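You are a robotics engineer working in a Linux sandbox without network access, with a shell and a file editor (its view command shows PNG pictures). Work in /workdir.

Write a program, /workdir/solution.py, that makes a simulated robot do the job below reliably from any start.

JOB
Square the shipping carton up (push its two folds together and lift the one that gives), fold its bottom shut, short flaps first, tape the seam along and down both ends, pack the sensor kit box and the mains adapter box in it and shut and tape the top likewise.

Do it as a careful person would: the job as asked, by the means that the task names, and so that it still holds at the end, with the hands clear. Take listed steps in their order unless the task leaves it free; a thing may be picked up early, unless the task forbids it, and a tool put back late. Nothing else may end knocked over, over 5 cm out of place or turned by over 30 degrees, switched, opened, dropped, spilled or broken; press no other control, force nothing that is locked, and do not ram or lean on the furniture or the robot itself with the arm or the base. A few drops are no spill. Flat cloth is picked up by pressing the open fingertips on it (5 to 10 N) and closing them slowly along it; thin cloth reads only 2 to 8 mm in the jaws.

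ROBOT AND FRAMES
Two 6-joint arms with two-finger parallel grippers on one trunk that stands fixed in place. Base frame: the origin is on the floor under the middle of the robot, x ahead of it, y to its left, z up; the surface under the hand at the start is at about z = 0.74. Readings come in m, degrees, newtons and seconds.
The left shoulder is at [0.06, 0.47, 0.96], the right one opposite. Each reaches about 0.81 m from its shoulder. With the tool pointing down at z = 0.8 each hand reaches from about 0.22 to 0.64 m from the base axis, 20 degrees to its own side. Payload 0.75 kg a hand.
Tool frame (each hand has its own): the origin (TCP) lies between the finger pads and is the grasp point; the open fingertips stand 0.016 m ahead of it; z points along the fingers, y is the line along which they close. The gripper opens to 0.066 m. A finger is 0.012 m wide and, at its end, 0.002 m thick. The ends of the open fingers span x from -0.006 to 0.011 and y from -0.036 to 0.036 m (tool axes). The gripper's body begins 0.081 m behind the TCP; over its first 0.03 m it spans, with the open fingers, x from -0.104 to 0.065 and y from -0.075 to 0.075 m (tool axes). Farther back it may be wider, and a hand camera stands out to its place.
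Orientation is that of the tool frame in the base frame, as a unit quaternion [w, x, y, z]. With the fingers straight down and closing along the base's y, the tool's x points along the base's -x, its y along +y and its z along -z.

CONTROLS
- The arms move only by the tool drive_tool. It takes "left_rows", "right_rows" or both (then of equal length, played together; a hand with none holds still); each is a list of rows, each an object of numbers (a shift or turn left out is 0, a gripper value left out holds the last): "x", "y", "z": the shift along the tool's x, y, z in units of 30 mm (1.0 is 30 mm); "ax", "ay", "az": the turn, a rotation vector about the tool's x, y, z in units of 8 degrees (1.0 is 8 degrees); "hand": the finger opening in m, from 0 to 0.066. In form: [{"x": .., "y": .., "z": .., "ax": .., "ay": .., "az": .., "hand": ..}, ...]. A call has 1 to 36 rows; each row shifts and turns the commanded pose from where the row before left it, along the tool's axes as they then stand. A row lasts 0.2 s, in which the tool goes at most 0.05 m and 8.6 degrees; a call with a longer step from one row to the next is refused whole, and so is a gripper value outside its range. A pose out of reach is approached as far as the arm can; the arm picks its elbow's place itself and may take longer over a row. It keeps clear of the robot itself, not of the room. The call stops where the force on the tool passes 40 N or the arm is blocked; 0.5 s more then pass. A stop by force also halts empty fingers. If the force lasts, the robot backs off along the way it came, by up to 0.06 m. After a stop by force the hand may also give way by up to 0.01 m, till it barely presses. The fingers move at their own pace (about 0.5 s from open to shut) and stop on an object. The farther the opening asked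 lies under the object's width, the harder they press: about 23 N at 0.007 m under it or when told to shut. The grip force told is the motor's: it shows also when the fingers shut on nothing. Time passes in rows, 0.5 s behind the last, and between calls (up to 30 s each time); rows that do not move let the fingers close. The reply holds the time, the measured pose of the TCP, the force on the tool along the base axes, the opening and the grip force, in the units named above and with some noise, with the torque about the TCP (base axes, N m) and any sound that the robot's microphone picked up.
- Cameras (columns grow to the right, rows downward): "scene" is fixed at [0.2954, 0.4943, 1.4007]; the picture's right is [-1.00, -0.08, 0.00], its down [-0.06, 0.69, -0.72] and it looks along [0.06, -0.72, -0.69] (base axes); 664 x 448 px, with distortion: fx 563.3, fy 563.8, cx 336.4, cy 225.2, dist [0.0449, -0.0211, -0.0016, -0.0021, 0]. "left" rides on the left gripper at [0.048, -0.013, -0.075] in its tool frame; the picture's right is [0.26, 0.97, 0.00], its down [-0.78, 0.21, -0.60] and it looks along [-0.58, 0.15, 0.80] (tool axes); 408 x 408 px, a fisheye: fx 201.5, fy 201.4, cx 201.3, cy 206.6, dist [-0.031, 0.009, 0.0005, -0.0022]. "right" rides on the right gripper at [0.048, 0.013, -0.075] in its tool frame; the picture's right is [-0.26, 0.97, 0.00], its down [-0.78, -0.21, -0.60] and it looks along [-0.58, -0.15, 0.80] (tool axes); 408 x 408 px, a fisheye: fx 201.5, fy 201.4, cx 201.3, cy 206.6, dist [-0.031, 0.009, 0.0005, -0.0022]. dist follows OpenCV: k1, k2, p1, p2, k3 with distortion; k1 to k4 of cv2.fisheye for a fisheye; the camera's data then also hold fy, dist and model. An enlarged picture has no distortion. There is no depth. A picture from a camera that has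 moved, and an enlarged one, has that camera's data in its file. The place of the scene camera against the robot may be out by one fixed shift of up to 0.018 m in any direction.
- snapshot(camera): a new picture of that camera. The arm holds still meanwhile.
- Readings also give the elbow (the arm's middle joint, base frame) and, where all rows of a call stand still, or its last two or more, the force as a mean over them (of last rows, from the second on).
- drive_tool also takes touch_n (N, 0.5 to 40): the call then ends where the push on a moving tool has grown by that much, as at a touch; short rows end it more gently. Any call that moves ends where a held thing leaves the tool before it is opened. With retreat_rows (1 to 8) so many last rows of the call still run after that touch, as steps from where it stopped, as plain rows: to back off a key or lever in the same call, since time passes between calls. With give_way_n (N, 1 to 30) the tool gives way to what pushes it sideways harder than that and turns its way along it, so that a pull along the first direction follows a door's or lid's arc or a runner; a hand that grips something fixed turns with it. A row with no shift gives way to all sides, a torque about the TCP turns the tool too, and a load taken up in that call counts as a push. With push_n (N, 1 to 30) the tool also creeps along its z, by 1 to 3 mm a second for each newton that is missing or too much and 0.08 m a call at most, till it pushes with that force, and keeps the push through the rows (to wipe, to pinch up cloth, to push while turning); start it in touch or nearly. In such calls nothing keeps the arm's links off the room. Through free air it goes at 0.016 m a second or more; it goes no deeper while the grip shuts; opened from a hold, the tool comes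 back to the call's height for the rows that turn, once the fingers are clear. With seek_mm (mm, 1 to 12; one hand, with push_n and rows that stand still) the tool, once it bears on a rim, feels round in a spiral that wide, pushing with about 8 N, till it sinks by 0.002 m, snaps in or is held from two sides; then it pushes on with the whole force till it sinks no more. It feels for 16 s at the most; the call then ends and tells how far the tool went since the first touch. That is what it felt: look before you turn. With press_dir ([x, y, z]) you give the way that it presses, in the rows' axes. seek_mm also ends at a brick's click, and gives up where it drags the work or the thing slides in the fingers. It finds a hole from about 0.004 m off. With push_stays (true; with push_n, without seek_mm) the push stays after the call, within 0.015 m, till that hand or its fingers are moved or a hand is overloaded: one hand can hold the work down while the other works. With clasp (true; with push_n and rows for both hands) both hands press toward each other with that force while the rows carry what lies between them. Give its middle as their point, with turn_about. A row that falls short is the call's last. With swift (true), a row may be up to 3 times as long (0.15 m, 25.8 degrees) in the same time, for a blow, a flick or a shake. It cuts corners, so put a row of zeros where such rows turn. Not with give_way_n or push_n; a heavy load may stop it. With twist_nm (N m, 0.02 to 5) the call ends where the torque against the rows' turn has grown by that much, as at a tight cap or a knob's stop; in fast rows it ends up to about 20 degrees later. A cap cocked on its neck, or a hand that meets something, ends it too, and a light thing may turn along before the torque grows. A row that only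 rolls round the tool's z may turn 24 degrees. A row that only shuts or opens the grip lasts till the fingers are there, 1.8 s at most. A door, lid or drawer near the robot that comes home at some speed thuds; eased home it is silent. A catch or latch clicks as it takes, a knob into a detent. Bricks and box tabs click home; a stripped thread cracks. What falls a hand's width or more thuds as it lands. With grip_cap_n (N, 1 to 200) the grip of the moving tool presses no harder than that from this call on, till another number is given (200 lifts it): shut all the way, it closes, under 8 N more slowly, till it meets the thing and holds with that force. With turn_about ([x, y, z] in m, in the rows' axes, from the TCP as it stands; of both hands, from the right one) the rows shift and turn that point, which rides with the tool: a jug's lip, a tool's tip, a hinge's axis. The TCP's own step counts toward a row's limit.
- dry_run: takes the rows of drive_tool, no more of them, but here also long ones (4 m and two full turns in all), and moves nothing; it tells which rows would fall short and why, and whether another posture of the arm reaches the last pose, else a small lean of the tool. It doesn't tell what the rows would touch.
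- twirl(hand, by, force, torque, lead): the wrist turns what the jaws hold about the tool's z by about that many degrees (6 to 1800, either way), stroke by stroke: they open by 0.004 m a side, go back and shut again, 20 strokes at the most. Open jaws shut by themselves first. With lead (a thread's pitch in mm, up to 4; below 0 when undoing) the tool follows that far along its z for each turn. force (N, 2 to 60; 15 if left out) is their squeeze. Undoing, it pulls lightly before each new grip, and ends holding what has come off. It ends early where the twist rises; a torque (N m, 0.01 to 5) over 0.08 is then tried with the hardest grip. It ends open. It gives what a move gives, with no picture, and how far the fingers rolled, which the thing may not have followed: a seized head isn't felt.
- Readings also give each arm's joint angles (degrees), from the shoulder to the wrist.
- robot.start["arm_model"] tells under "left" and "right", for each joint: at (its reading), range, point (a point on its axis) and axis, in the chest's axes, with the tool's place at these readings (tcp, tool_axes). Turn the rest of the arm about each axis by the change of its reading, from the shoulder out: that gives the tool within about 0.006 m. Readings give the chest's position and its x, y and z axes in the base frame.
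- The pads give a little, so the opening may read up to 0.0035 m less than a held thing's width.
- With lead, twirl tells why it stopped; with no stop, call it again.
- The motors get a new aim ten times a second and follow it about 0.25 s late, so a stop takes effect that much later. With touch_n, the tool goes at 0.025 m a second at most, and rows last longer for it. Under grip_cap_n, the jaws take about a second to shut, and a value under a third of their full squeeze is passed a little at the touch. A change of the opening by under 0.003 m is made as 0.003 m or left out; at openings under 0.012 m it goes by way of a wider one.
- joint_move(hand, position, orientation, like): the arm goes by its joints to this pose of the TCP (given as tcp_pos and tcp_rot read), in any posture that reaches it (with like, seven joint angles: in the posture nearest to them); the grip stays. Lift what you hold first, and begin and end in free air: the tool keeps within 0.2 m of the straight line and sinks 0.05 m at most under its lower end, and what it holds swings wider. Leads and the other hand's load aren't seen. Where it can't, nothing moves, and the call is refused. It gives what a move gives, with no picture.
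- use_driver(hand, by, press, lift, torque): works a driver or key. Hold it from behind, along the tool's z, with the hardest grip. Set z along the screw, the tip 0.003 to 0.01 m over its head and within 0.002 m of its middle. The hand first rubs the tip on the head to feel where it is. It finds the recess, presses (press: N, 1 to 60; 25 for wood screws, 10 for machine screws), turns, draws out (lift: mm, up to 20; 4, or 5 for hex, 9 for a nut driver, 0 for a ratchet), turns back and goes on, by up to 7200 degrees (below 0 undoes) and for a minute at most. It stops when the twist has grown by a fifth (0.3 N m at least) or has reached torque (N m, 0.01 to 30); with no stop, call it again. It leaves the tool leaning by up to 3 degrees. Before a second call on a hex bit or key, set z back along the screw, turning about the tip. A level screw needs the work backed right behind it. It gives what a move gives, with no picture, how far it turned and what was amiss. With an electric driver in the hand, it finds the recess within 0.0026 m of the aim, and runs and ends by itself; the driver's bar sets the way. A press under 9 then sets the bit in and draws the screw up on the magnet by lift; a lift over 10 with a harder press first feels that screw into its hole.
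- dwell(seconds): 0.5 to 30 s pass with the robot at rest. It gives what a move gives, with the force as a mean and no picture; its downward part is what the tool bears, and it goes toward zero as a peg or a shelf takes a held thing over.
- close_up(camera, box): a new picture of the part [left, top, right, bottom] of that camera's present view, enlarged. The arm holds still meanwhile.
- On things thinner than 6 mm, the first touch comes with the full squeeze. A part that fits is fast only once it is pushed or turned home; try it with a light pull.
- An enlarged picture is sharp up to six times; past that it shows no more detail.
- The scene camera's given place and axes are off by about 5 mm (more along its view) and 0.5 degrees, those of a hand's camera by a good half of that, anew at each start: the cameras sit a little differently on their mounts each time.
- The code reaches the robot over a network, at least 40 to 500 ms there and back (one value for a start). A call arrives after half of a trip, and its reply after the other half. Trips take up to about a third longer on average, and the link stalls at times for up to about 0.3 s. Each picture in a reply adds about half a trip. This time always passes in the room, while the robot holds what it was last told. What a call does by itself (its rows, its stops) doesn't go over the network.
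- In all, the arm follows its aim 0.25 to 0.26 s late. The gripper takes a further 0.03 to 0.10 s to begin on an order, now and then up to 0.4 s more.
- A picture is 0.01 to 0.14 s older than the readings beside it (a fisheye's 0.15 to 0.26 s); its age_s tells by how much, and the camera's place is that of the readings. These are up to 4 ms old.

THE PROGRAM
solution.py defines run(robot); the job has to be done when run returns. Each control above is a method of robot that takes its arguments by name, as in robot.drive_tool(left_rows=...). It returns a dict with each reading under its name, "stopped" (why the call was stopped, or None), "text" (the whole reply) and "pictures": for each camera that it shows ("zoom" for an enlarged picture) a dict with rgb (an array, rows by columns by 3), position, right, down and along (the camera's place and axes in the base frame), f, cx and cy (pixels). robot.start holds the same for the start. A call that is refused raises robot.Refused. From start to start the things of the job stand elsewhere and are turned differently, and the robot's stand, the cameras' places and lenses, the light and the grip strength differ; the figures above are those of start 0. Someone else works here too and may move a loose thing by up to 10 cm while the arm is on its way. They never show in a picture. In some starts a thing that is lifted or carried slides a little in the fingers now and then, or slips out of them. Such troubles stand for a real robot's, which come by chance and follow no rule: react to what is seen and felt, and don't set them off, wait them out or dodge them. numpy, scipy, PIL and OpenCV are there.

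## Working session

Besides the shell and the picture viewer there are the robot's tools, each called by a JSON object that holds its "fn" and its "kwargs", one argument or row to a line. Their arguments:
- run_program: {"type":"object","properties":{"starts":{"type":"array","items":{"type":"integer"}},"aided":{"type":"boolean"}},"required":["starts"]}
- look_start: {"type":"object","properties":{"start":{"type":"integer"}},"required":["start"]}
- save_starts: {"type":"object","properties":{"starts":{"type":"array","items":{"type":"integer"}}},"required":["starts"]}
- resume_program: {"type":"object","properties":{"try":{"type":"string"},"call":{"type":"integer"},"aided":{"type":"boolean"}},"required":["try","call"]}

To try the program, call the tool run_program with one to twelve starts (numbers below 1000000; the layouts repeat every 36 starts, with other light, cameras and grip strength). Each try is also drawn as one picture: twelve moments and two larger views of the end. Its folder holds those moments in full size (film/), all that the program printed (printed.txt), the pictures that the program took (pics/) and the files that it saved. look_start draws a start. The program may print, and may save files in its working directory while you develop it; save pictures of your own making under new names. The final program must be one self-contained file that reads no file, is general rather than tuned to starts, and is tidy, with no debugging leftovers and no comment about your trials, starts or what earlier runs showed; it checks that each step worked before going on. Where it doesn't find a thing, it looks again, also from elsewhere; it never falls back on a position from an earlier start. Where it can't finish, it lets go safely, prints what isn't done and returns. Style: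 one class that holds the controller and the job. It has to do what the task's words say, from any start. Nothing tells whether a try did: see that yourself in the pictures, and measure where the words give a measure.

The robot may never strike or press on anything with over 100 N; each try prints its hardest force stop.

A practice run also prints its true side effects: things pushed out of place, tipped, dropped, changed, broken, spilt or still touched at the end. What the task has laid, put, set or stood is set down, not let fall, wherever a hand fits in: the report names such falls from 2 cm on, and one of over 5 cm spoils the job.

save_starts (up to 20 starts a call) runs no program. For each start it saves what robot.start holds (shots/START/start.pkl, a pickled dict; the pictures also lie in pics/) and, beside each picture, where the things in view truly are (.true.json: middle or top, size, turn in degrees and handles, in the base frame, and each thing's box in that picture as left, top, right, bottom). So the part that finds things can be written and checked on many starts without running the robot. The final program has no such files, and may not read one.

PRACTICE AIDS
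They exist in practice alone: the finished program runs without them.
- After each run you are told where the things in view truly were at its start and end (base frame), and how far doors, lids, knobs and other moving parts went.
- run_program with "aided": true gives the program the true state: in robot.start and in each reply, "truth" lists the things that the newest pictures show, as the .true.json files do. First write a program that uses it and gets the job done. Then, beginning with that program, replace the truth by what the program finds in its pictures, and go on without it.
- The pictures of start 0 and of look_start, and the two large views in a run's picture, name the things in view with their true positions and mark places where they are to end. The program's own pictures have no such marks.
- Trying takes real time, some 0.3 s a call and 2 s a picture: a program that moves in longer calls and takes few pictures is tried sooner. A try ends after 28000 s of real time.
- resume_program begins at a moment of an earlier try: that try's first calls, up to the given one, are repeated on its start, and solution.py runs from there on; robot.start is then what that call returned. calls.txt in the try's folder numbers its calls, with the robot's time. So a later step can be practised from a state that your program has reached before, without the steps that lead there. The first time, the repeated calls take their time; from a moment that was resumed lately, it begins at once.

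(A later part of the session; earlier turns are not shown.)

```bash
cd /workdir; nproc; for d in runs/125_*; do echo $d $(stat -c %y $d/pics/$(ls $d/pics | head -1) | cut -c12-19) $(stat -c %y $d/film.png | cut -c12-19); done; for s in 150 154 171; do echo == $s; grep -n -i "left the tool\|stopped" runs/125_start$s/calls.txt | cut -c1-220 | head -8; done; head -3 runs/125_start150/calls.txt | cut -c1-300; cat src/f_tape.py
```

```text
2
runs/125_start145 00:00:00 00:00:00
runs/125_start146 00:00:00 00:00:00
runs/125_start147 00:00:00 00:00:00
runs/125_start148 00:00:00 00:00:00
runs/125_start149 00:00:00 00:00:00
runs/125_start150 00:00:00 00:00:00
runs/125_start151 00:00:00 00:00:00
runs/125_start152 00:00:00 00:00:00
runs/125_start153 00:00:00 00:00:00
runs/125_start154 00:00:00 00:00:00
runs/125_start155 00:00:00 00:00:00
runs/125_start171 00:00:00 00:00:00
== 150
== 154
== 171
1 1.2 s drive_tool
2 2.1 s joint_move
3 2.3 s snapshot
class Tape(Job):
    # ---- the tape gun

    def gun_choice(self, centre, yaw):
        G = turn(2, yaw)
        options = [("right", [(centre + G @ GRASP + Z * up, turn(2, skew) @ G @ GUN_TOOL) for up in (0.06, 0, 0.06)],
                    0.9 ** abs(skew)) for skew in (0, 3, -3, 6, -6, 9, -9)]
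        return self.choose(options, [GUN, "handle", "table", "load"], 0.06, bends=(1,))

    def hold_gun(self, offset, axes):
        self.gun_in_hand = self.gun_seen = offset, axes
        self.hold("right", GUN, offset, axes, GUN_BALLS)
        self.working_point["right"] = offset + axes @ ROLLER

    def see_gun_in_hand(self):
        """Measure where the gun's origin and its axes lie in the tool's frame; tells whether it showed well."""
        view, (p, R) = dict(self.look("right"), slopes=np.zeros((6, 12))), self.pose("right")
        scatter = block_diag(np.diag([0.007, 0.001, 0.006, 1.5, 6, 2]) ** 2, self.doubt)

        def held(v):
            spin = axes @ rotation(np.radians(v[3:6]))
            return offset + axes @ (v[:3] + GRASP) - spin @ GRASP, spin

        best = 0.6
        for droop, (offset, axes) in product((0, 8, -8, 16), (self.gun_seen, self.gun_in_hand)):
            values, _, quality = self.fit([view], lambda v: gun_shape(p + R @ held(v)[0], R @ held(v)[1]),
                                          vec(0, 0, 0, 0, droop, 0), scatter, (45, 22, 10, 4))
            if 'DRAW' in globals() and (quality > best or not droop and best == 0.6): self._hand = values[:6] * (1000, 1000, 1000, 1, 1, 1), quality
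            if quality > best:
                best, self.gun_seen = quality, held(values)
            if best > 0.7:
                break
        return best > 0.6

    def close_on_handle(self, way):
        self.go(0.015, right=blend(way[0], way[1], 0.6))
        self.settle("right")
        self.go(0.01, right=way[1])
        self.settle("right")
        self.grip(right=0)
        if abs(self.opening("right") - 0.0215) > 0.004:
            self.release("right", 0.06)
            raise Trouble("the grip on the tape gun missed")
        del self.solids[GUN], self.solids["handle"]

    def handle_error(self):
        """How far the handle shows from its noted place when the gun's height and tilt are left free."""
        centre, yaw = self.things[GUN]

        def lying(v):
            return centre + v[:3], turn(2, yaw) @ rotation(np.radians(v[3:]))

        values, quality = self.locate([self.look("right")], lambda v: gun_shape(*lying(v)), np.zeros(6), (0.01, 0.01, 0.008, 2, 2, 3))
        origin, G = lying(values)
        if 'DRAW' in globals(): print('   handle', ((origin + (G - turn(2, yaw)) @ GRASP - centre) * 1000).round(), round(quality, 2))
        return (origin - centre + (G - turn(2, yaw)) @ GRASP) * (quality > 0.65)

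    def take_gun(self):
        self.come_to(GUN, lambda: self.gun_choice(*self.things[GUN]), 0.06)
        hand, way = self.gun_choice(*self.things[GUN])[:2]
        self.gun_home = self.gun_home or self.things[GUN]
        require(hand and self.lie == "face up", "the tape gun can't be gripped as it lies")
        error = self.handle_error()
        self.close_on_handle([(p + error, R) for p, R in way])
        self.hold_gun(-GUN_TOOL.T @ GRASP, GUN_TOOL.T)
        self.go(0.015, right=way[2])

    def return_gun(self):
        """Lay the gun back. Its head droops in the fingers, and is turned level again as it meets the table."""
        centre, yaw = self.gun_home
        way = self.approach(self.gun_choice(centre, yaw))["right"]
        self.note("gun over")
        self.go(0.008, right=way[1], push={"right": -2 * Z})
        self.release("right", 0.06)
        self.lie = "face up"
        self.note_place(GUN, (*centre[:2], yaw))
        self.go(0.015, right=way[2], push={"right": np.zeros(3)})
        if self.recheck(GUN, [self.look("right")]) < 0.03 and self.lie == "face up":
            self.gun_home = None

    def lay_gun_flat(self):
        """Tip a gun that stands on its edge onto its side with a fingertip, face up if there is room."""
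        centre, yaw = self.things[GUN]
        G = turn(2, yaw) @ LIES[self.lie][0]
        top = vec(*(centre + G @ ROLL)[:2], TABLE + 0.095)
        options = [("right", [tips_at(top + side * G[:, 2] * off + Z * up, aim(bearing(top - self.shoulder["right"]), pitch))
                              for off, up in ((0.055, 0.05), (0.055, 0), (-0.035, 0), (-0.035, 0.06))], merit)
                   for (side, merit), pitch in product(((1, 1), (-1, 0.3)), (80, 60, 45))]
        way = self.approach(self.choose(options, [GUN, "handle"], 0), grip=0)["right"]
        self.go(0.008, right=way[1:])

    def hanging_choice(self):
        centre, yaw = self.things[GUN]
        end, options = centre + heading(yaw) * TAIL[0], []
        for back, pitch, inward in product((0, 180), (90, 72, 55), (0, 0.08, 0.16)):
            R, upright = aim(yaw + back, pitch), aim(yaw + back, 90)
            move = unit((self.shoulder["right"] + 0.3 * X - end) * (1, 1, 0)) * inward
            way = [(end - 0.07 * R[:, 2], R), (end, R), (end + move / 3 + 0.2 * Z, R), (end + move + 0.29 * Z, upright)]
            options.append(("right", way, pitch / 90 - inward))
        return self.choose(options, [GUN, "handle", "table"], 0.06)

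    def hang_gun(self):
        """Lift the gun by the end of its handle, so that it swings down between the fingers."""
        for _ in range(2):
            G = turn(2, self.things[GUN][1]) @ LIES[self.lie][0]
            way = self.approach(self.hanging_choice(), grip=0.06)["right"]
            if self.recheck(GUN, [self.look("right")]) < 0.006:
                break
        self.close_on_handle(way)
        side = np.sign(G[:, 1] @ way[1][1][:, 1])
        axes = np.column_stack([Z, side * Y, -side * X])
        self.hold_gun(-axes @ TAIL, axes)
        self.go(0.012, right=way[2:])

    def lay_hanging_gun(self):
        """Set the hanging gun's nose on the table near its place, and lower its handle so that it lies face up."""
        (centre, yaw), options = self.gun_home, []
        for nearer, turned in product((0.02, 0.06, 0.1), (0, 12, -12)):
            G = turn(2, yaw + turned)
            nose = centre + G @ (NOSE - nearer * X)
            R = G @ turn(1, 90) @ self.gun_in_hand[1].T
            way = [(nose + G @ turn(1, angle) @ (TAIL - NOSE) + Z * up, R)
                   for angle, up in ((85, 0.025), (85, 0), (70, 0), (52, 0), (34, 0), (16, 0), (0, 0), (0, 0.08))]
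            options.append(("right", way, 1 - nearer - abs(turned) / 200))
        way = self.approach(self.choose(options, ["load", "table"], 0.06))["right"]
        self.note("gun hangs")
        self.go(0.01, right=way[1:-1], push={"right": -2 * Z})
        self.release("right", 0.06)
        self.go(0.015, right=way[-1], push={"right": np.zeros(3)})

    def put_gun_back(self):
        """Lay the gun back in its place, from the hand or from wherever it has fallen."""
        for _ in range(10):
            if not self.gun_home:
                return
            if "right" in self.held:
                hanging = self.gun_in_hand[1][2, 0] > 0.99
                self.lay_hanging_gun() if hanging else self.return_gun()
                continue
            self.find(GUN, self.overview("right"))
            self.note("gun found")
            if not self.lie.startswith("face"):
                self.lay_gun_flat()
            elif self.lie == "face up" and self.gun_choice(*self.things[GUN])[3] > 3:
                self.take_gun()
            elif self.hanging_choice()[3] > 1:
                self.hang_gun()
            else:
                self.draw_nearer(GUN)
        require(not self.gun_home, "the tape gun isn't back in its place")

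    # ---- taping

    def roller_at(self, along, up, lean):
        """The right hand's pose with the roller's axle at a place over the seam and the handle leaning ahead."""
        t, w = self.carton[1].T[:2]
        offset, axes = self.gun_in_hand
        tool = rotation(w * np.radians(lean)) @ np.column_stack([-Z, -t, w]) @ axes.T
        return self.spot(along, self.steer, up) - tool @ (offset + axes @ ROLLER), tool

    def holding_choice(self):
        """A way for the left hand to press both long flaps down, then to move aside and hold the carton by its rim."""
        yaw = self.place[2] + 180
        ways = [[tips_at(self.spot(along, across, HIGH_HINGE + SKIN + up), aim(yaw + swing, pitch))
                 for along, across, up, swing, pitch in ((0.01, 0, 0.08, 0, first), (0.01, 0, 0.04, 0, first), (0.01, 0, 0, 0, first),
                                                         (0.01, 0, 0.03, 0, first), (0.07, -0.03, 0.048, 0, first),
                                                         (0.055, -0.052, 0.033, -48, 45), (0.055, -0.052, 0, -48, 45),
                                                         (0.055, -0.06, 0.05, -48, 45))] for first in (50, 57, 44)]
        return self.on_carton("left", ways, 0.066, [1, 0.9, 0.8])

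    def taping_choice(self):
        way = [self.roller_at(*stage[:3]) for stage in TAPE_START + TAPE_UP + TAPE_ON + TAPE_OFF + TAPE_DOWN + TAPE_CLEAR]
        return self.choose([("right", way, 1)], ["carton", *FLAPS, GUN, "handle"], 0.02, bends=(1,))

    def taping_room(self):
        """How freely both arms could tape the carton where it stands, with the gun drooping in the fingers."""
        sagged = GUN_TOOL.T @ turn(1, 10)
        self.hold_gun(-sagged @ GRASP, sagged)
        choices = self.taping_choice(), self.holding_choice()
        self.let_go("right")
        return least(choices)

    def taping_place(self):
        """The place and turn of the carton at which both arms can best tape it."""
        start, best = self.place.copy(), (0, None)
        for yaw, y, x in product((127, 122, 132), (-0.155, -0.135, -0.175), self.station() + vec(0, 0.025, -0.025)):
            self.place_carton(self.stance, x, y, yaw)
            score = min(self.taping_room(), 6)
            if score > best[0]:
                score = min(score, least(self.carry_choices(start, self.place, 0.01)))
                if 'DRAW' in globals(): print('   station', self.place, round(score, 1))
                best = max(best, (score, (x, y, yaw)), key=lambda option: option[0])
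            if best[0] >= 6:
                break
        self.place_carton(self.stance, *start)
        if best[1] is None:
            raise Trouble("no room to tape the carton")
        return best[1]

    def roll(self, stages):
        """Take the roller through its stages. While the tape hangs on the carton, only a lost gun ends this."""
        t, bend = self.carton[1][:, 0], np.sign(self.target["right"][4])
        for along, up, lean, ahead, upward in stages:
            for change in (0, -2, 2, -4, 4, -7, 7):
                try:
                    self.go(0.006, left=self.goal("left"), right=self.roller_at(along, up, lean + change),
                            push={"left": self.push["left"] * Z - 0.6 * ahead * t, "right": ahead * t + upward * Z})
                    break
                except Trouble:
                    require(not self.has_lost("right"), "the tape gun has slipped out")
                    if self.inverse("right", self.roller_at(along, up, lean + change), bend) is not None:
                        break
            self.note(f"roll {along} {up} {lean} {change}")

    def roller_place(self):
        """Where the roller last showed: along the seam, beside it, and above the carton's middle."""
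        (offset, axes), (p, R) = self.gun_seen, self.pose("right")
        return (p + R @ (offset + axes @ ROLLER) - self.carton[0]) @ self.carton[1]

    def follow_seam(self, stages):
        """Roll through stages, and steer the roller back to the seam after each; gives its place on the carton."""
        for stage in stages:
            before = self.roller_place()[2]
            self.heard = ""
            self.roll([stage])
            seen = self.see_gun_in_hand()
            along, aside, up = self.roller_place()
            self.steer = np.clip(self.steer - 0.6 * aside * seen, -0.016, 0.016)
            self.note(f"steer {along * 1000:.0f} {aside * 1000:.0f} {up * 1000:.0f} > {self.steer * 1000:.0f} |")
            self.rips += self.heard.count("rip")
            self.torn |= "snap" in self.heard and min(before, up) > 0.005
            if along < stage[0] - 0.045:
                self.roll([(along, 0.1, stage[2] / 2, 0, 0), TAPE_CLEAR[-1]])
                raise Trouble("the roller is stuck")
        return along, aside, up

    def tape_wall(self, stages):
        """Roll along an end wall, and again while the roll stays silent or the roller ends beside the seam.

        Gives how much farther to the left than expected the wall was met."""
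        steer, (first, height, tilt, _, _) = self.steer, stages[0]
        for again in range(3):
            if again:
                self.steer = steer
                self.follow_seam([(1.1 * first, height, tilt, 0, 0)])
            before = self.rips
            met, aside, _ = self.follow_seam([(*place, ahead * self.firmness, upward) for *place, ahead, upward in stages])
            if self.rips > before and abs(aside) < 0.01:
                break
            self.firmness = np.clip(self.firmness + (0.2 if abs(aside) < 0.01 else -0.15), 0.7, 1.5)
        return met - first

    def lay_strip(self):
        """Lay one strip up the right end, along the seam and down the left end."""
        for _ in range(3):
            self.approach(self.taping_choice(), exactly=False)
            if self.see_gun_in_hand():
                break
            self.shift(right=0.05 * Z)
        else:
            raise Trouble("can't make out the tape gun in the hand")
        self.note("steer 0 0")
        self.hold_gun(*self.gun_seen)
        self.confirm_carton("left")
        hold = self.approach(self.holding_choice(), grip=0.066)["left"]
        self.go(0.01, left=hold[1])
        self.go(0.008, left=hold[2], push={"left": -10 * Z})
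        self.place_carton(self.stance, *self.place, near=90, far=90)
        self.note("held")
        self.roll(TAPE_START[:1])
        self.settle("right")
        self.follow_seam(TAPE_START[1:])
        self.torn = False
        pushed = np.clip(self.tape_wall(TAPE_UP) - 0.005, 0, 0.025)
        self.place_carton(self.stance, *self.place + pushed * self.carton[1][:, 0])
        self.follow_seam(TAPE_ON)
        self.go(0.015, left=hold[3], push={"left": np.zeros(3)})
        self.go(0.015, {"left": 0}, left=hold[4:6])
        self.go(0.008, left=hold[6], push={"left": -11 * Z})
        self.mark('mid')
        top = self.follow_seam(TAPE_OFF)[2]
        for stage in TAPE_EDGE:
            if self.follow_seam([stage])[2] < top - 0.009:
                break
        self.tape_wall(TAPE_DOWN)
        self.mark('laid')

    def cut(self):
        """Lean the gun back onto its blade and draw it away; the roll is heard if the tape still hangs on."""
        for more in (0, 3, 6):
            self.roll([(along, up, lean - more, *push) for along, up, lean, *push in TAPE_CUT])
            self.heard = ""
            self.roll(TAPE_CLEAR[:1])
            if "rip" not in self.heard.rpartition("snap")[2]:
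                break
        self.roll(TAPE_CLEAR[1:])
        self.shift(0.015, left=Z * 0.05)

    def is_taped(self):
        """Whether the tape lies on both long flaps all along the seam, and down both ends."""
        seam = np.any([self.shows_tape(view, SEAM) for view in self.views], 0)
        ends = [self.shows_tape(view, [(SIDE[view["hand"]] * (LONG + SKIN), 0, up) for up in (0.038, 0.026)], 0.11)
                for view in self.views]
        if 'DRAW' in globals(): print('   tape', seam * 1, np.array(ends).ravel() * 1)
        return min(self.flaps["near"], self.flaps["far"]) > 68 and seam.all() and np.all(ends)

    def tape(self):
        if not self.strip_laid:
            self.steer = 0.0
            self.shut_top() if self.stance == "upright" else self.fold_long_flaps()
            place = self.taping_place()
            self.carry(place, 0.022)
            if self.taping_room() < 3:
                self.carry(place)
            require(self.folded("near", "far"), "a long flap has opened")
            self.mark('carried')
            self.take_gun()
            self.lay_strip()
            self.cut()
            self.strip_laid = True
        self.put_gun_back()
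        self.see_carton()
        self.strip_laid = False
        if self.torn or not self.is_taped():
            self.firmness = min(self.firmness + 0.15, 1.5)
            raise Trouble("the tape broke on the way" if self.torn else "the tape doesn't lie right")

    # ---- the job

    def recover(self):
        """After a mishap, get both hands free and empty, and see how things stand."""
        lost = [(h, thing["name"]) for h, thing in self.held.items() if self.has_lost(h)]
        for hand, name in lost:
            self.release(hand)
        self.back_off()
        for hand in [h for h, thing in self.held.items() if thing["name"] in BOXES]:
            self.put_on_deck(hand)
        self.put_gun_back()
        if self.stance in ("inverted", "upright"):
            self.see_carton()
        for name in self.things.keys() & BOXES.keys() - self.solids.keys() - self.packed:
            self.find(name)

    def succeeds(self, what, step):
        for attempt in range(ATTEMPTS):
            try:
                if attempt:
                    self.recover()
                step()
                return True
            except (Trouble, self.robot.Refused) as trouble:
                print(f"Could not {what}: {trouble}.")
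                self.note("trouble")
        with suppress(Trouble, self.robot.Refused):
            self.recover()
        return False

    def steps(self):
        return [("look over the table", self.survey),
                ("set the two boxes aside", self.clear_table),
                ("square the carton up", self.square_up),
                ("stand it on its top", self.stand_up),
                ("fold its bottom shut", self.shut_bottom),
                ("tape its bottom", self.tape),
                ("turn it over", self.turn_over),
                (f"pack the {ADAPTER}", partial(self.pack, ADAPTER)),
                (f"pack the {KIT}", partial(self.pack, KIT)),
                ("fold its top shut", self.shut_top),
                ("tape its top", self.tape)]

    def work(self):
        steps = self.steps()
        while steps and self.succeeds(*steps[0]):
            self.mark(steps[0][0])
            del steps[0]
        for hand in HANDS:
            with suppress(Trouble, self.robot.Refused):
                self.stand_by(hand)
        print("Not done: " + "; ".join(what for what, _ in steps) + "." if steps else "The carton is packed and taped.")
```

View /workdir/runs/125_start171/film.png

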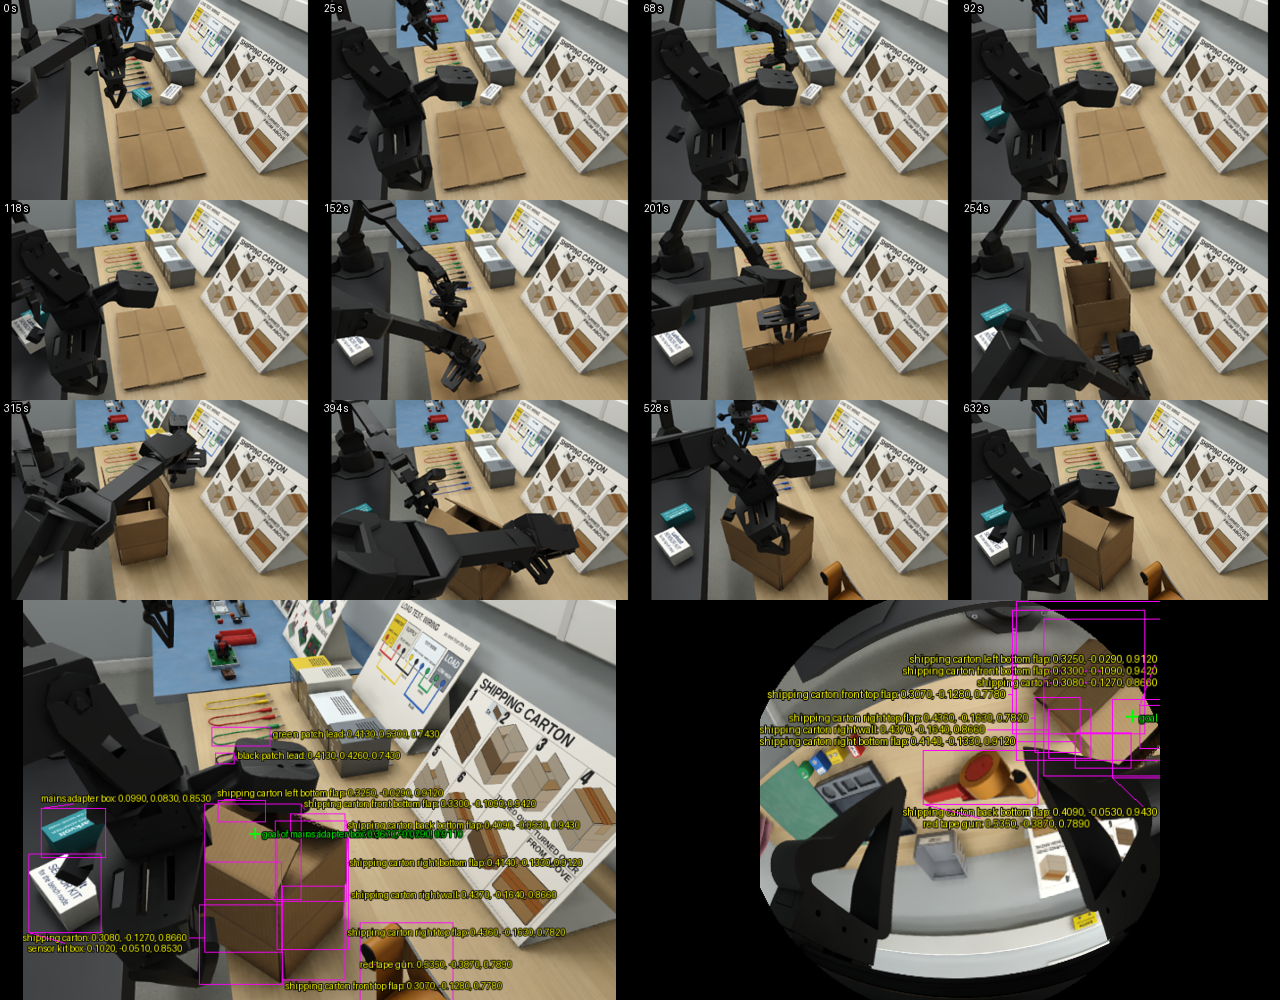

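View /workdir/runs/125_start154/film.png

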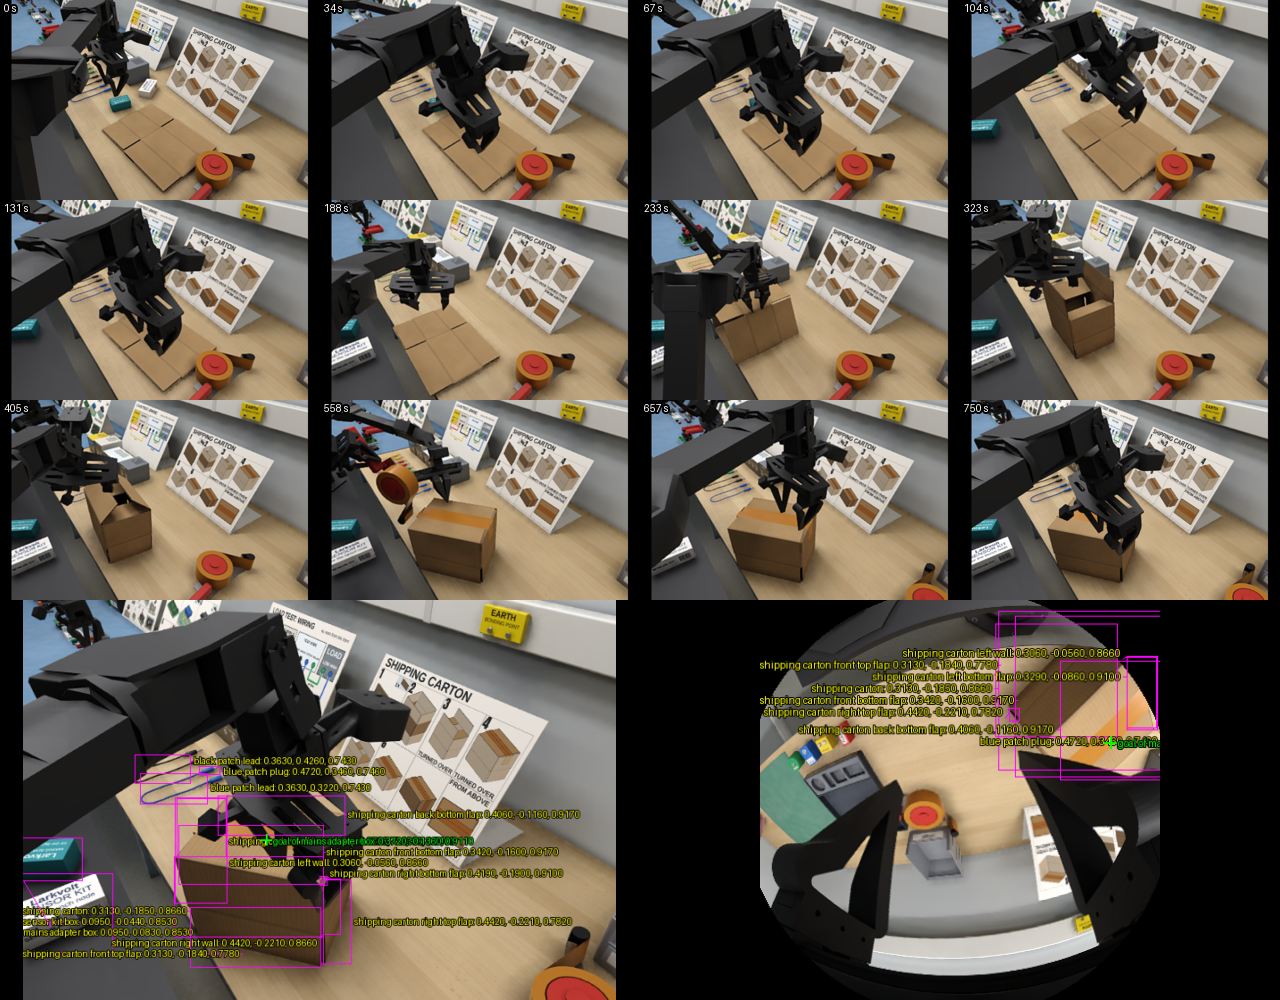

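View /workdir/runs/125_start150/film.png

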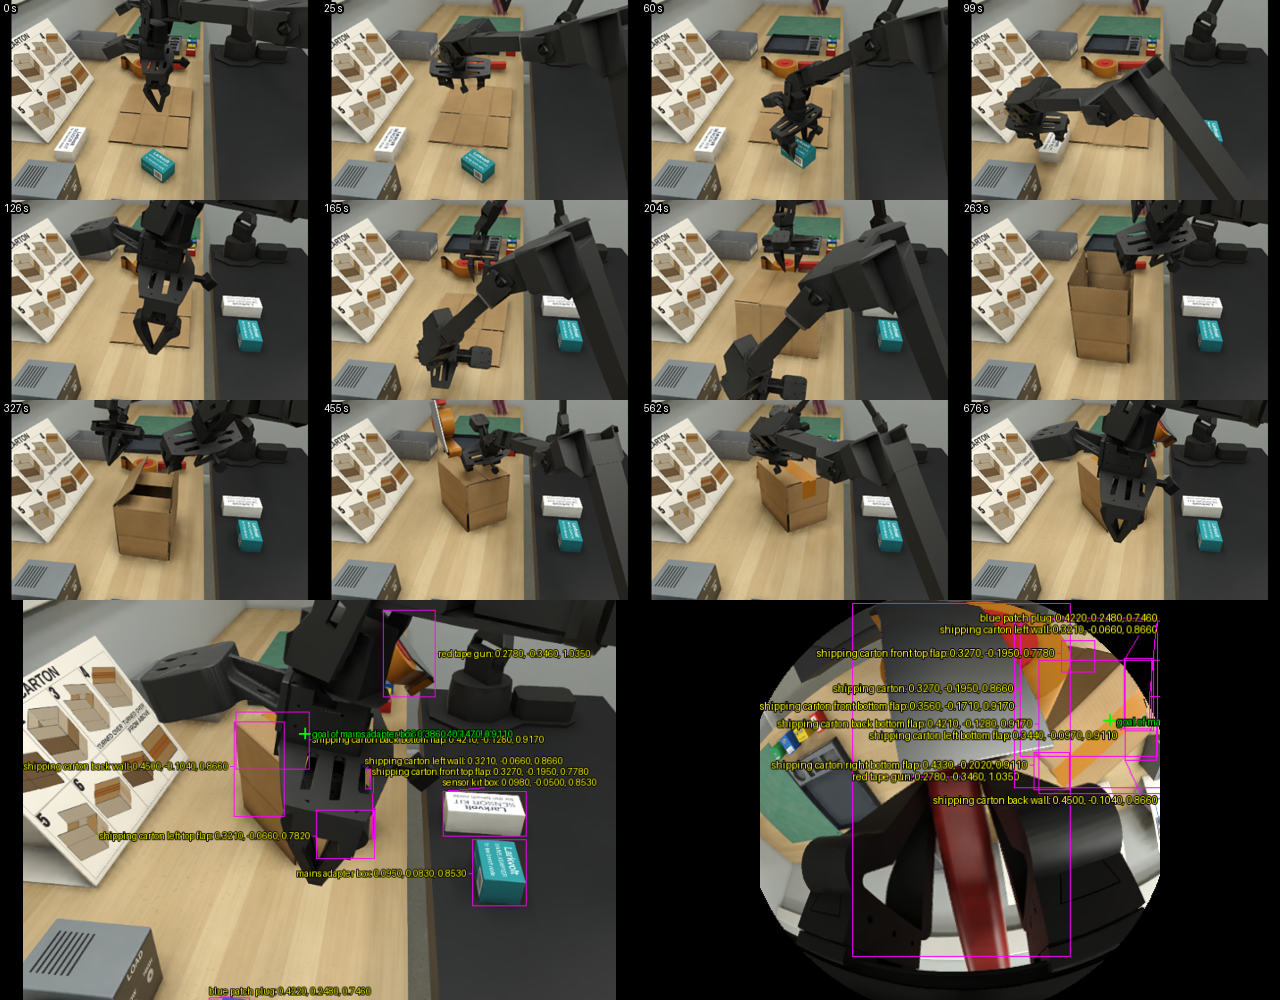

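```bash
cd /workdir && sed -n 318,436p solution.py; cat tmp/mont.py; for s in 150 154 171; do echo == $s; ls runs/125_start$s/pics/*right.png | tail -32 | xargs -n1 basename | tr '\n' ' '; echo; done; tail -75 runs/125_start150/calls.txt | awk '{printf "%s:%s:%s ", $1,$2,$4}'
```

```text
def box_shape(name, floor, screens):
    def shape(v):
        faces, edges = cuboid(vec(v[0], v[1], floor + BOXES[name][2] / 2), BOXES[name], turn(2, v[2]))
        return [*faces, *screens], edges, []
    return shape


def gun_shape(p, G):
    """The tape gun: its handle, the rims of its roll and its roller, and the dark core of the roll."""
    def ring(centre, radius, count):
        return p + (centre + radius * turn(2, np.linspace(0, 360, count, endpoint=False))[:, :, 0]) @ G.T
    faces, edges = cuboid(p, vec(0.129, 0.0212, 0.028), G)
    lines, waist, half = [], ring(ROLL, 0.052, 12), 0.026 * G[:, 2]
    faces += [plate(a - half, b - a, 2 * half) for a, b in sides(waist)] + [waist[k::3] for k in range(3)]
    for side in (Z, -Z):
        edges += sides(ring(ROLL + 0.026 * side, 0.054, 30)) + sides(ring(ROLLER + 0.027 * side, 0.0125, 8))
        lines += sides(ring(ROLL + 0.026 * side, 0.0368, 24))
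    return faces, edges, lines


def pack_shape(v):
    """The flat carton: its outline, the slots between the upper layer's flaps, and their creases."""
    def at(along, across):
        height = TABLE + np.interp(along, (-0.18, -0.03), (0.007, 0.0135))
        return vec(v[0], v[1], height) + turn(2, v[2]) @ vec(along, across, 0)
    edges = [(at(-0.1808, -0.1237), at(-0.1808, 0.1237)), (at(0.1804, -0.127), at(0.1804, 0.127))]
    lines = []
    for s in (-1, 1):
        edges += [(at(-0.1808, s * 0.1237), at(-0.0295, s * 0.1237)), (at(-0.0295, s * 0.127), at(0.1804, s * 0.127))]
        lines += [(at(-0.0295, s * 0.053), at(-0.0295, s * 0.12)), (at(-0.0295, s * 0.0513), at(0.1804, s * 0.0513)),
                  (at(-0.0295, s * 0.047), at(-0.1808, s * 0.047))]
    return [plate(vec(0, 0, TABLE), X, Y)], edges, lines


def carton_frame(stance, x, y, yaw, shear=0.0):
    """The carton's middle and its axes, which are skew by `shear` degrees while it is not square."""
    skew = np.column_stack([X, heading(90 - shear), Z])
    if stance == "lying":
        return vec(x, y, TABLE + SKIN + WIDE * skew[1, 1]), turn(2, yaw) @ turn(0, -90) @ skew
    return vec(x, y, MIDDLE_HEIGHT[stance]), turn(2, yaw) @ skew


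def shut_shape(stance):
    def shape(v):
        height = MIDDLE_HEIGHT[stance] + HIGH_HINGE + SKIN - TABLE
        return *cuboid(vec(v[0], v[1], TABLE + height / 2), vec(2 * (LONG + SKIN), 2 * (WIDE + SKIN), height), turn(2, v[2])), []
    return shape


def carton_shape(stance):
    """The opened carton, from its x, y, yaw and shear and the angles of its upper flaps."""
    def shape(v):
        centre, C = carton_frame(stance, *v[:4])
        faces, edges = [], []
        for (name, out), angle in zip(FLAPS.items(), v[4:]):
            hinge, (along, away, off) = flap_frame(name, angle)[0], flap_frame(name, angle)[1].T
            half = abs(along @ (LONG, WIDE, 0))
            depth = 2 * hinge[2] + (SKIN if stance == "upright" else FLAP)
            wall = plate(hinge + out * SKIN - along * (half + SKIN), 2 * along * (half + SKIN), -Z * depth)
            flap = plate(hinge + off * SKIN / 2 - along * (half - 0.003), 2 * along * (half - 0.003), away * FLAP)
            faces += [wall, flap]
            edges += sides(wall)[2:] + sides(flap)
        return centre + np.array(faces) @ C.T, list(centre + np.array(edges) @ C.T), []
    return shape


# Colours as log brightness, log red/green and log green/blue against the table's wood: their middle and their spread.
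COLOURS = {PACK: ((-0.05, 0.06, 0.08), (0.25, 0.05, 0.06)), KIT: ((0.3, -0.11, -0.23), (0.22, 0.08, 0.08)),
           ADAPTER: ((-0.13, -0.65, -0.26), (0.3, 0.25, 0.12)), GUN: ((-0.45, 0.82, -0.14), (0.35, 0.25, 0.15)),
           "table": ((-0.12, 0.02, 0.03), (0.36, 0.09, 0.11))}
CELL = 0.005
GRID = np.stack(np.meshgrid(np.arange(0.05, 0.9, CELL), np.arange(-0.8, 0.65, CELL), [0.0], indexing="ij"), -1)[:, :, 0]


def tints(view, points):
    return np.log(sample(view, pixels(view, points))) @ np.array([[1 / 3, 1, 0], [1 / 3, -1, 1], [1 / 3, 0, -1]])


def chart(view, name, height):
    """A view laid onto a level plane: how much each cell has a thing's colour, and which cells show."""
    points = GRID + Z * height
    tint, seen = tints(view, points), in_sight(view, points)
    wood = tint[seen & (abs(tint[..., 1] - 0.15) < 0.15) & (abs(tint[..., 2] - 0.28) < 0.2)]
    if len(wood) < 200:
        return np.zeros(seen.shape), np.zeros_like(seen)
    wood = wood[wood[:, 0] > np.percentile(wood[:, 0], 40)]
    middle, spread = COLOURS[name]
    tint = np.minimum(tint - np.median(wood, 0), (0.3, np.inf, np.inf))
    return np.exp(-0.5 * np.sum(((tint - middle) / spread) ** 2, -1)) * seen, seen


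def footprint(name, points, margin=0.0):
    """Which points, in a thing's own frame, lie on its coloured top (the gun's handle) or within a margin of it."""
    half = BOXES[name][:2] / 2 if name in BOXES else vec(0.18, 0.125) if name == PACK else vec(0.065, 0.012)
    return np.all(abs(points[..., :2]) < half + margin, -1)


def candidates(views, name, floor, count=3):
    """The places (x, y, yaw) where a thing's colour and outline stand out most from what it lies on, and by how much."""
    match, seen = np.sum([chart(view, name, floor + (0.01 if name == PACK else 0.037)) for view in views], 0)
    bare = np.max([chart(view, "table", TABLE)[0] > 0.25 for view in views], 0) | (floor == DECK)
    layers = np.dstack([match / np.maximum(seen, 1), bare & (seen > 0), seen > 0]).astype(np.float32)
    span = np.arange(-50, 51) * CELL
    patch = np.stack(np.meshgrid(span, span, [0.0], indexing="ij"), -1)[:, :, 0]
    yaws, scores = np.arange(0, 180, 6), []
    for yaw in yaws:
        core, inside, around = (footprint(name, patch @ turn(2, yaw), margin) for margin in (-0.03, 0, 0.025))
        sums = np.array([cv2.filter2D(layers, -1, (mask / mask.sum()).astype(np.float32), borderType=cv2.BORDER_CONSTANT)
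                         for mask in (inside & ~core, around & ~inside)])
        on, beside = sums / np.maximum(sums[..., 2:], 0.05)
        shown = np.clip(sums[..., 2].min(0), 0, 1)
        scores.append((on[..., 0] - beside[..., 0]) * np.minimum(beside[..., 1] / 0.7, 1) * np.sqrt(shown))
    scores, found = np.array(scores), []
    for _ in range(count):
        k, i, j = np.unravel_index(scores.argmax(), scores.shape)
        found.append((vec(*GRID[i, j, :2], yaws[k]), scores[k, i, j]))
        scores[:, np.linalg.norm(GRID - GRID[i, j], axis=-1) < 0.04] = -1
    return found
import cv2,numpy as np,glob,sys,re
run,first,last,cam=sys.argv[1],int(sys.argv[2]),int(sys.argv[3]),sys.argv[4]
size=int(sys.argv[5]) if len(sys.argv)>5 else 230; step=int(sys.argv[6]) if len(sys.argv)>6 else 1
P=glob.glob(f'/workdir/runs/{run}*')[0]
snaps=[l.split() for l in open(P+'/calls.txt') if 'snapshot' in l]
pics=sorted((f for f in glob.glob(P+'/pics/*.png') if not f.split('/')[-1].startswith('000_')),key=lambda f:int(f.split('/')[-1].split('_')[0]))
assert len(snaps)==len(pics),(len(snaps),len(pics))
ims=[]
for s,f in zip(snaps,pics):
    if first<=int(s[0])<=last and (cam=='both' or cam in f.split('/')[-1]):
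        im=cv2.resize(cv2.imread(f)[20:388,20:388],(size,size),interpolation=cv2.INTER_AREA); cv2.putText(im,f"{s[0]}{f.split('_')[-1][0]} {float(s[1]):.0f}s",(2,14),0,0.5,(0,255,255),1,cv2.LINE_AA); ims.append(im)
ims=ims[::step]; n=1400//size
while len(ims)%n: ims.append(ims[0]*0)
cv2.imwrite('/workdir/tmp/m.png',np.vstack([np.hstack(ims[i:i+n]) for i in range(0,len(ims),n)])); print(len(ims))
== 150
144_right.png 164_right.png 183_right.png 206_right.png 228_right.png 243_right.png 247_right.png 248_right.png 257_right.png 271_right.png 273_right.png 275_right.png 277_right.png 279_right.png 282_right.png 284_right.png 286_right.png 288_right.png 290_right.png 295_right.png 297_right.png 300_right.png 302_right.png 304_right.png 306_right.png 308_right.png 310_right.png 312_right.png 332_right.png 334_right.png 338_right.png 341_right.png 
== 154
327_right.png 329_right.png 344_right.png 347_right.png 354_right.png 356_right.png 362_right.png 364_right.png 367_right.png 369_right.png 375_right.png 377_right.png 383_right.png 385_right.png 388_right.png 390_right.png 396_right.png 398_right.png 404_right.png 406_right.png 408_right.png 410_right.png 417_right.png 419_right.png 425_right.png 427_right.png 429_right.png 431_right.png 437_right.png 439_right.png 446_right.png 448_right.png 
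== 171
234_right.png 235_right.png 250_right.png 252_right.png 259_right.png 261_right.png 268_right.png 270_right.png 272_right.png 274_right.png 281_right.png 283_right.png 289_right.png 291_right.png 293_right.png 295_right.png 302_right.png 304_right.png 310_right.png 312_right.png 315_right.png 317_right.png 323_right.png 325_right.png 331_right.png 333_right.png 336_right.png 338_right.png 344_right.png 346_right.png 352_right.png 354_right.png 
275:500.2:drive_tool 276:502.3:drive_tool 277:506.4:drive_tool 278:514.3:drive_tool 279:518.4:drive_tool 280:519.8:drive_tool 281:528.0:drive_tool 282:529.8:drive_tool 283:531.0:drive_tool 284:532.3:drive_tool 285:533.5:drive_tool 286:534.8:drive_tool 287:540.4:drive_tool 288:541.3:joint_move 289:541.4:snapshot 290:542.9:drive_tool 291:543.1:snapshot 292:551.1:drive_tool 293:552.1:drive_tool 294:553.4:drive_tool 295:553.5:snapshot 296:555.4:drive_tool 297:556.5:drive_tool 298:556.6:snapshot 299:559.7:drive_tool 300:560.9:drive_tool 301:562.2:drive_tool 302:567.8:drive_tool 303:575.0:drive_tool 304:576.1:drive_tool 305:577.1:drive_tool 306:578.2:drive_tool 307:586.0:drive_tool 308:587.1:drive_tool 309:588.4:drive_tool 310:589.6:drive_tool 311:590.9:drive_tool 312:594.8:drive_tool 313:595.6:joint_move 314:596.7:drive_tool 315:597.7:drive_tool 316:598.8:drive_tool 317:606.6:drive_tool 318:607.7:drive_tool 319:608.9:drive_tool 320:610.2:drive_tool 321:611.4:drive_tool 322:615.4:drive_tool 323:616.3:joint_move 324:617.3:drive_tool 325:618.4:drive_tool 326:619.4:drive_tool 327:627.5:drive_tool 328:628.9:drive_tool 329:630.1:drive_tool 330:631.4:drive_tool 331:635.4:drive_tool 332:636.2:joint_move 333:637.3:drive_tool 334:638.3:drive_tool 335:639.3:drive_tool 336:647.2:drive_tool 337:648.5:drive_tool 338:649.7:drive_tool 339:651.0:drive_tool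 340:655.0:drive_tool 341:655.8:joint_move 342:656.8:drive_tool 343:657.9:drive_tool 344:665.7:drive_tool 345:666.8:drive_tool 346:670.6:drive_tool 347:671.5:joint_move 348:675.4:drive_tool 349:676.2:joint_move 
```

```bash
cd /workdir && cat src/d_sight.py
```

```text
class Sight(Arms):
    def __init__(self, robot):
        super().__init__(robot)
        self.mount = {h: np.zeros(3) for h in HANDS}
        one_arm = np.diag([0.6, 0.5, 0.6, 2.7, 1.2, 2.8]) ** 2
        self.doubt = block_diag(one_arm, one_arm)
        self.things, self.edge = {}, None
        self.lie = "face up"
        self.solids["unknown"] = block((0.55, 0, TABLE), (0.7, 1.6, 0.26))

    # ---- looking

    def look(self, hand):
        picture = self.call("snapshot", camera=hand)["pictures"][hand]
        q, (p, R) = self.reading(hand)
        y = self.opening(hand) / 2
        mate = HANDS[hand == "left"]
        fingers = [(0.002, s * (y + out), z, r) for s in (-1, 1)
                   for out, z, r in ((0.001, 0.011, 0.008), (0.004, 0, 0.011), (0.008, -0.013, 0.015),
                                     (0.013, -0.028, 0.02), (0.022, -0.04, 0.026), (0.02, -0.06, 0.026))]
        view = {key: picture[key] for key in ("f", "fy", "cx", "cy", "dist")}
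        view.update(hand=hand, reading=(q, (p, R)), colour=cv2.GaussianBlur(picture["rgb"].astype("f4"), (0, 0), 0.7) + 12,
                    camera=((picture["position"] - p) @ R, np.array([picture[k] for k in ("right", "down", "along")]) @ R),
                    fingers=np.array(fingers), mate=self.spheres(mate, self.joints(mate)))
        return self.placed(view)

    def placed(self, view):
        """A view with its camera and the robot's outline where the calibration now puts them."""
        hand, (q, pose) = view["hand"], view["reading"]
        p, R = self.corrected(hand, q, pose)
        axes, shifts = self.levers(hand, q + self.offset[hand], TIP * Z)
        slopes = np.zeros((6, 2, 6))
        slopes[:, HANDS.index(hand)] = np.hstack([axes, np.radians(shifts)]).T
        centres, radii = view["mate"]
        return dict(view, position=p + R @ (view["camera"][0] + self.mount[hand]), axes=view["camera"][1] @ R.T,
                    tips=p + TIP * R[:, 2], slopes=slopes.reshape(6, 12),
                    robot=(np.vstack([p + view["fingers"][:, :3] @ R.T, centres]), np.r_[view["fingers"][:, 3], radii + 0.008]))

    def watch(self, hand, point, attitudes, distance):
        """Look at a point from the first of the (yaw, pitch, roll) attitudes that can be had, or else from the shoulder."""
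        tools = [aim(*attitude) for attitude in attitudes]
        tools += [aim(bearing(point - self.shoulder[hand]), pitch) for pitch in (55, 70, 38)]
        options = [(hand, [tips_at(point - R[:, 2] * distance, R)], 0.9 ** k) for k, R in enumerate(tools)]
        self.approach(self.choose(options, width=0.066), grip=0.066, exactly=False)
        return self.look(hand)

    def overview(self, hand, pitches=(92, 66)):
        """Look over a hand's half of the table."""
        y = 0.14 if hand == "left" else -0.3
        spots = [(vec(0.34 + (92 - pitch) * 0.0015, y, 1.05), pitch) for pitch in pitches]
        return [self.watch(hand, spot, [(0, pitch), (0, pitch - 8), (0, pitch + 8)], 0) for spot, pitch in spots]

    def fit(self, views, shape, guess, scatter, reaches=(20, 8, 4)):
        """Fit a shape's values and corrections of the joint offsets, whose common covariance is `scatter`."""
        n = len(guess)
        slopes = block_diag(np.eye(n), np.vstack([view["slopes"] for view in views]))
        noise = np.r_[np.zeros(n), np.tile([0.25] * 3 + [0.001] * 3, len(views))]
        prior, spread = np.r_[guess, np.zeros(6 * len(views))], slopes @ scatter @ slopes.T + np.diag(noise ** 2)
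        values, left, quality = align(views, shape, prior, spread, reaches)
        gain = np.linalg.solve(spread, slopes @ scatter).T
        return np.r_[guess, np.zeros(12)] + gain @ (values - prior), scatter - gain @ (spread - left) @ gain.T, quality

    def locate(self, views, shape, guess, spread):
        """A shape's values near a guess, and the share of its outline that shows there."""
        values, _, quality = self.fit(views, shape, guess, block_diag(np.diag(spread) ** 2, self.doubt))
        return values[:-12], quality

    def shape_of(self, name, floor, lie):
        if name == GUN:
            axes, height = LIES[lie]
            return lambda v: gun_shape(vec(v[0], v[1], TABLE + height), turn(2, v[2]) @ axes)
        if name == PACK:
            return pack_shape
        return box_shape(name, floor, carton_shape(self.stance)(self.carton_state()[1])[0] if self.stance == "upright" else ())

    def search(self, name, views, floor=TABLE, enough=0.48):
        """Where on the table or the deck a thing shows in some views; None if it doesn't."""
        best, merit = None, 0
        for guess, score in candidates(views, name, floor):
            for end, lie in product((0,) if name in BOXES else (0, 180), LIES if name == GUN else [self.lie]):
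                values, quality = self.locate(views, self.shape_of(name, floor, lie), guess + (0, 0, end), (0.012, 0.012, 5))
                if 'LOUD' in globals(): print('   search', name, lie, values, round(score, 2), round(quality, 2))
                on_deck = gap_to(self.solids["deck"], vec(*values[:2], DECK - 0.01)) < 0
                if on_deck == (floor == DECK) and score > 0.12 and quality > enough and score * quality ** 2 > merit:
                    best, merit, self.lie = values, score * quality ** 2, lie
        return best

    def note_place(self, name, values, floor=TABLE):
        """Keep a thing's place (x, y, yaw) and keep clear of it."""
        x, y, yaw = values
        height = {GUN: LIES[self.lie][1], PACK: 0.007}.get(name, 0.02)
        centre, R = vec(x, y, floor + height), turn(2, yaw)
        self.things[name] = centre, wrap(yaw)
        if name == GUN:
            R = R @ LIES[self.lie][0]
            self.solids[GUN] = block(centre + R @ (0.157, 0.018, 0), (0.172, 0.127, 0.058), R)
            self.solids["handle"] = block(centre, (0.14, 0.03, 0.04), R)
        else:
            self.solids[name] = block(centre, (0.36, 0.25, 0.014) if name == PACK else BOXES[name], R)

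    def find(self, name, views=(), enough=0.48):
        """Find a thing in the views at hand, or else in new ones from elsewhere."""
        for pitches in (None, (92, 66), (80, 55)):
            if pitches:
                views = self.overview("left", pitches) + self.overview("right", pitches)
            for floor in (TABLE, DECK) if name in BOXES else (TABLE,):
                if views and (values := self.search(name, views, floor, enough)) is not None:
                    return self.note_place(name, values, floor)
        raise Trouble(f"can't find the {name}")

    def recheck(self, name, views, enough=0.55):
        """Look for a thing where it was, or else all over the table; tell by how much its place has changed."""
        before, yaw = self.things[name]
        floor = DECK if before[2] > DECK else TABLE
        values, quality = self.locate(views, self.shape_of(name, floor, self.lie), (*before[:2], yaw), (0.008, 0.008, 4))
        if 'DRAW' in globals(): print('   recheck', name, values, round(quality, 2))
        if quality > enough:
            self.note_place(name, values, floor)
        else:
            self.find(name, views)
        centre, now = self.things[name]
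        return np.linalg.norm(centre - before) + 0.001 * abs(wrap(now - yaw))

    # ---- getting ready

    def calibrate(self, views):
        """Find the joints' offsets from how the flat carton shows in one view after another."""
        scatter = None
        for view in views:
            view, quality = self.placed(view), 0
            if scatter is not None:
                values, narrowed, quality = self.fit([view], pack_shape, place, scatter, (30, 14, 7, 4))
            if quality < 0.38 and (guess := self.search(PACK, [view], enough=0.3)) is not None:
                fresh = block_diag(np.diag([0.04, 0.04, 8]) ** 2, self.doubt)
                values, narrowed, quality = self.fit([view], pack_shape, guess, fresh)
            if 'LOUD' in globals(): print('   calib', view['hand'], round(quality, 2), values if quality else '')
            if quality >= 0.38:
                place, scatter, self.doubt = values[:3], narrowed, narrowed[3:, 3:]
                self.note_place(PACK, place)
                for hand, change in zip(HANDS, values[3:].reshape(2, 6)):
                    self.offset[hand] = self.offset[hand] + change
                    self.target[hand] = self.target[hand] + change

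    def map_table(self, views):
        """Find the table's near edge and what else stands on the table."""
        matches, sights = zip(*(chart(view, "table", TABLE) for view in views))
        free = np.any([cv2.medianBlur(match.astype(np.float32), 5) > 0.38 for match in matches], 0)
        seen = np.any(sights, 0)
        share = free.sum(1) / np.maximum(seen.sum(1), 20)
        self.edge = GRID[np.argmax(share > 0.5), 0, 0]
        other = seen & ~free & (GRID[..., 0] > self.edge + 0.02)
        for name in (KIT, ADAPTER, GUN, "handle"):
            other &= gap_to(self.solids[name], GRID + Z * (TABLE + 0.02)) > (0.012 if name in BOXES else 0.03)
        tall = cv2.morphologyEx(other.astype(np.uint8), cv2.MORPH_OPEN, np.ones((9, 9), np.uint8)) > 0
        fronts = np.where(tall, GRID[..., 0], 1.0).min(0)
        first = 0
        for j in range(1, len(fronts) + 1):
            if j == len(fronts) or np.ptp(fronts[first:j + 1]) > 0.02:
                x, (y0, y1) = fronts[first:j].min(), GRID[0, [first, j - 1], 1]
                if x < self.edge + 0.5:
                    self.solids[f"clutter {j}"] = block((x + 0.2, (y0 + y1) / 2, TABLE), (0.43, y1 - y0 + 0.03, 0.26))
                first = j
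        self.solids["back"] = block((self.edge + 0.65, 0, TABLE), (0.3, 1.6, 0.62))
        del self.solids["unknown"]

    def survey(self):
        views = {}
        for hand in HANDS if self.tips("right")[1] < -0.15 else HANDS[::-1]:
            self.mount[hand] = np.zeros(3)
            views[hand] = self.overview(hand)
            view = dict(views[hand][-1], robot=(np.zeros((0, 3)), np.zeros(0)))
            p, R = self.pose(hand)
            error = align([view], finger_shape(p, R), np.zeros(6), np.diag([0.25] * 3 + [0.003] * 3) ** 2, (14, 6, 3))[0]
            self.mount[hand] = error[3:] @ R - 0.002 * Z
        views = [self.placed(view) for view in views["right"] + views["left"]]
        self.find(PACK, views, 0.3)
        for hand, attitudes in (("right", [(80, 70, 0), (60, 52, 90)]), ("left", [(-45, 68, 0), (-90, 55, 0), (-90, 52, 90)])):
            for yaw, pitch, roll in attitudes:
                others = [(yaw * share, pitch - lower, roll) for lower in (0, 10, 20) for share in (1, 0.7, 0.45)]
                with suppress(Trouble):
                    views.append(self.watch(hand, self.things[PACK][0], others, 0.24))
            self.stand_by(hand)
        self.calibrate(views)
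        views = [self.placed(view) for view in views]
        for name in (GUN, KIT, ADAPTER):
            self.find(name, views[:4])
        self.map_table(views)

    def stand_by(self, *hands):
        for hand in hands:
            self.approach(self.choose([(hand, [tips_at(vec(0.3, 0.36 * SIDE[hand], 1.06), aim(0, 80))], 1)]), exactly=False)
```

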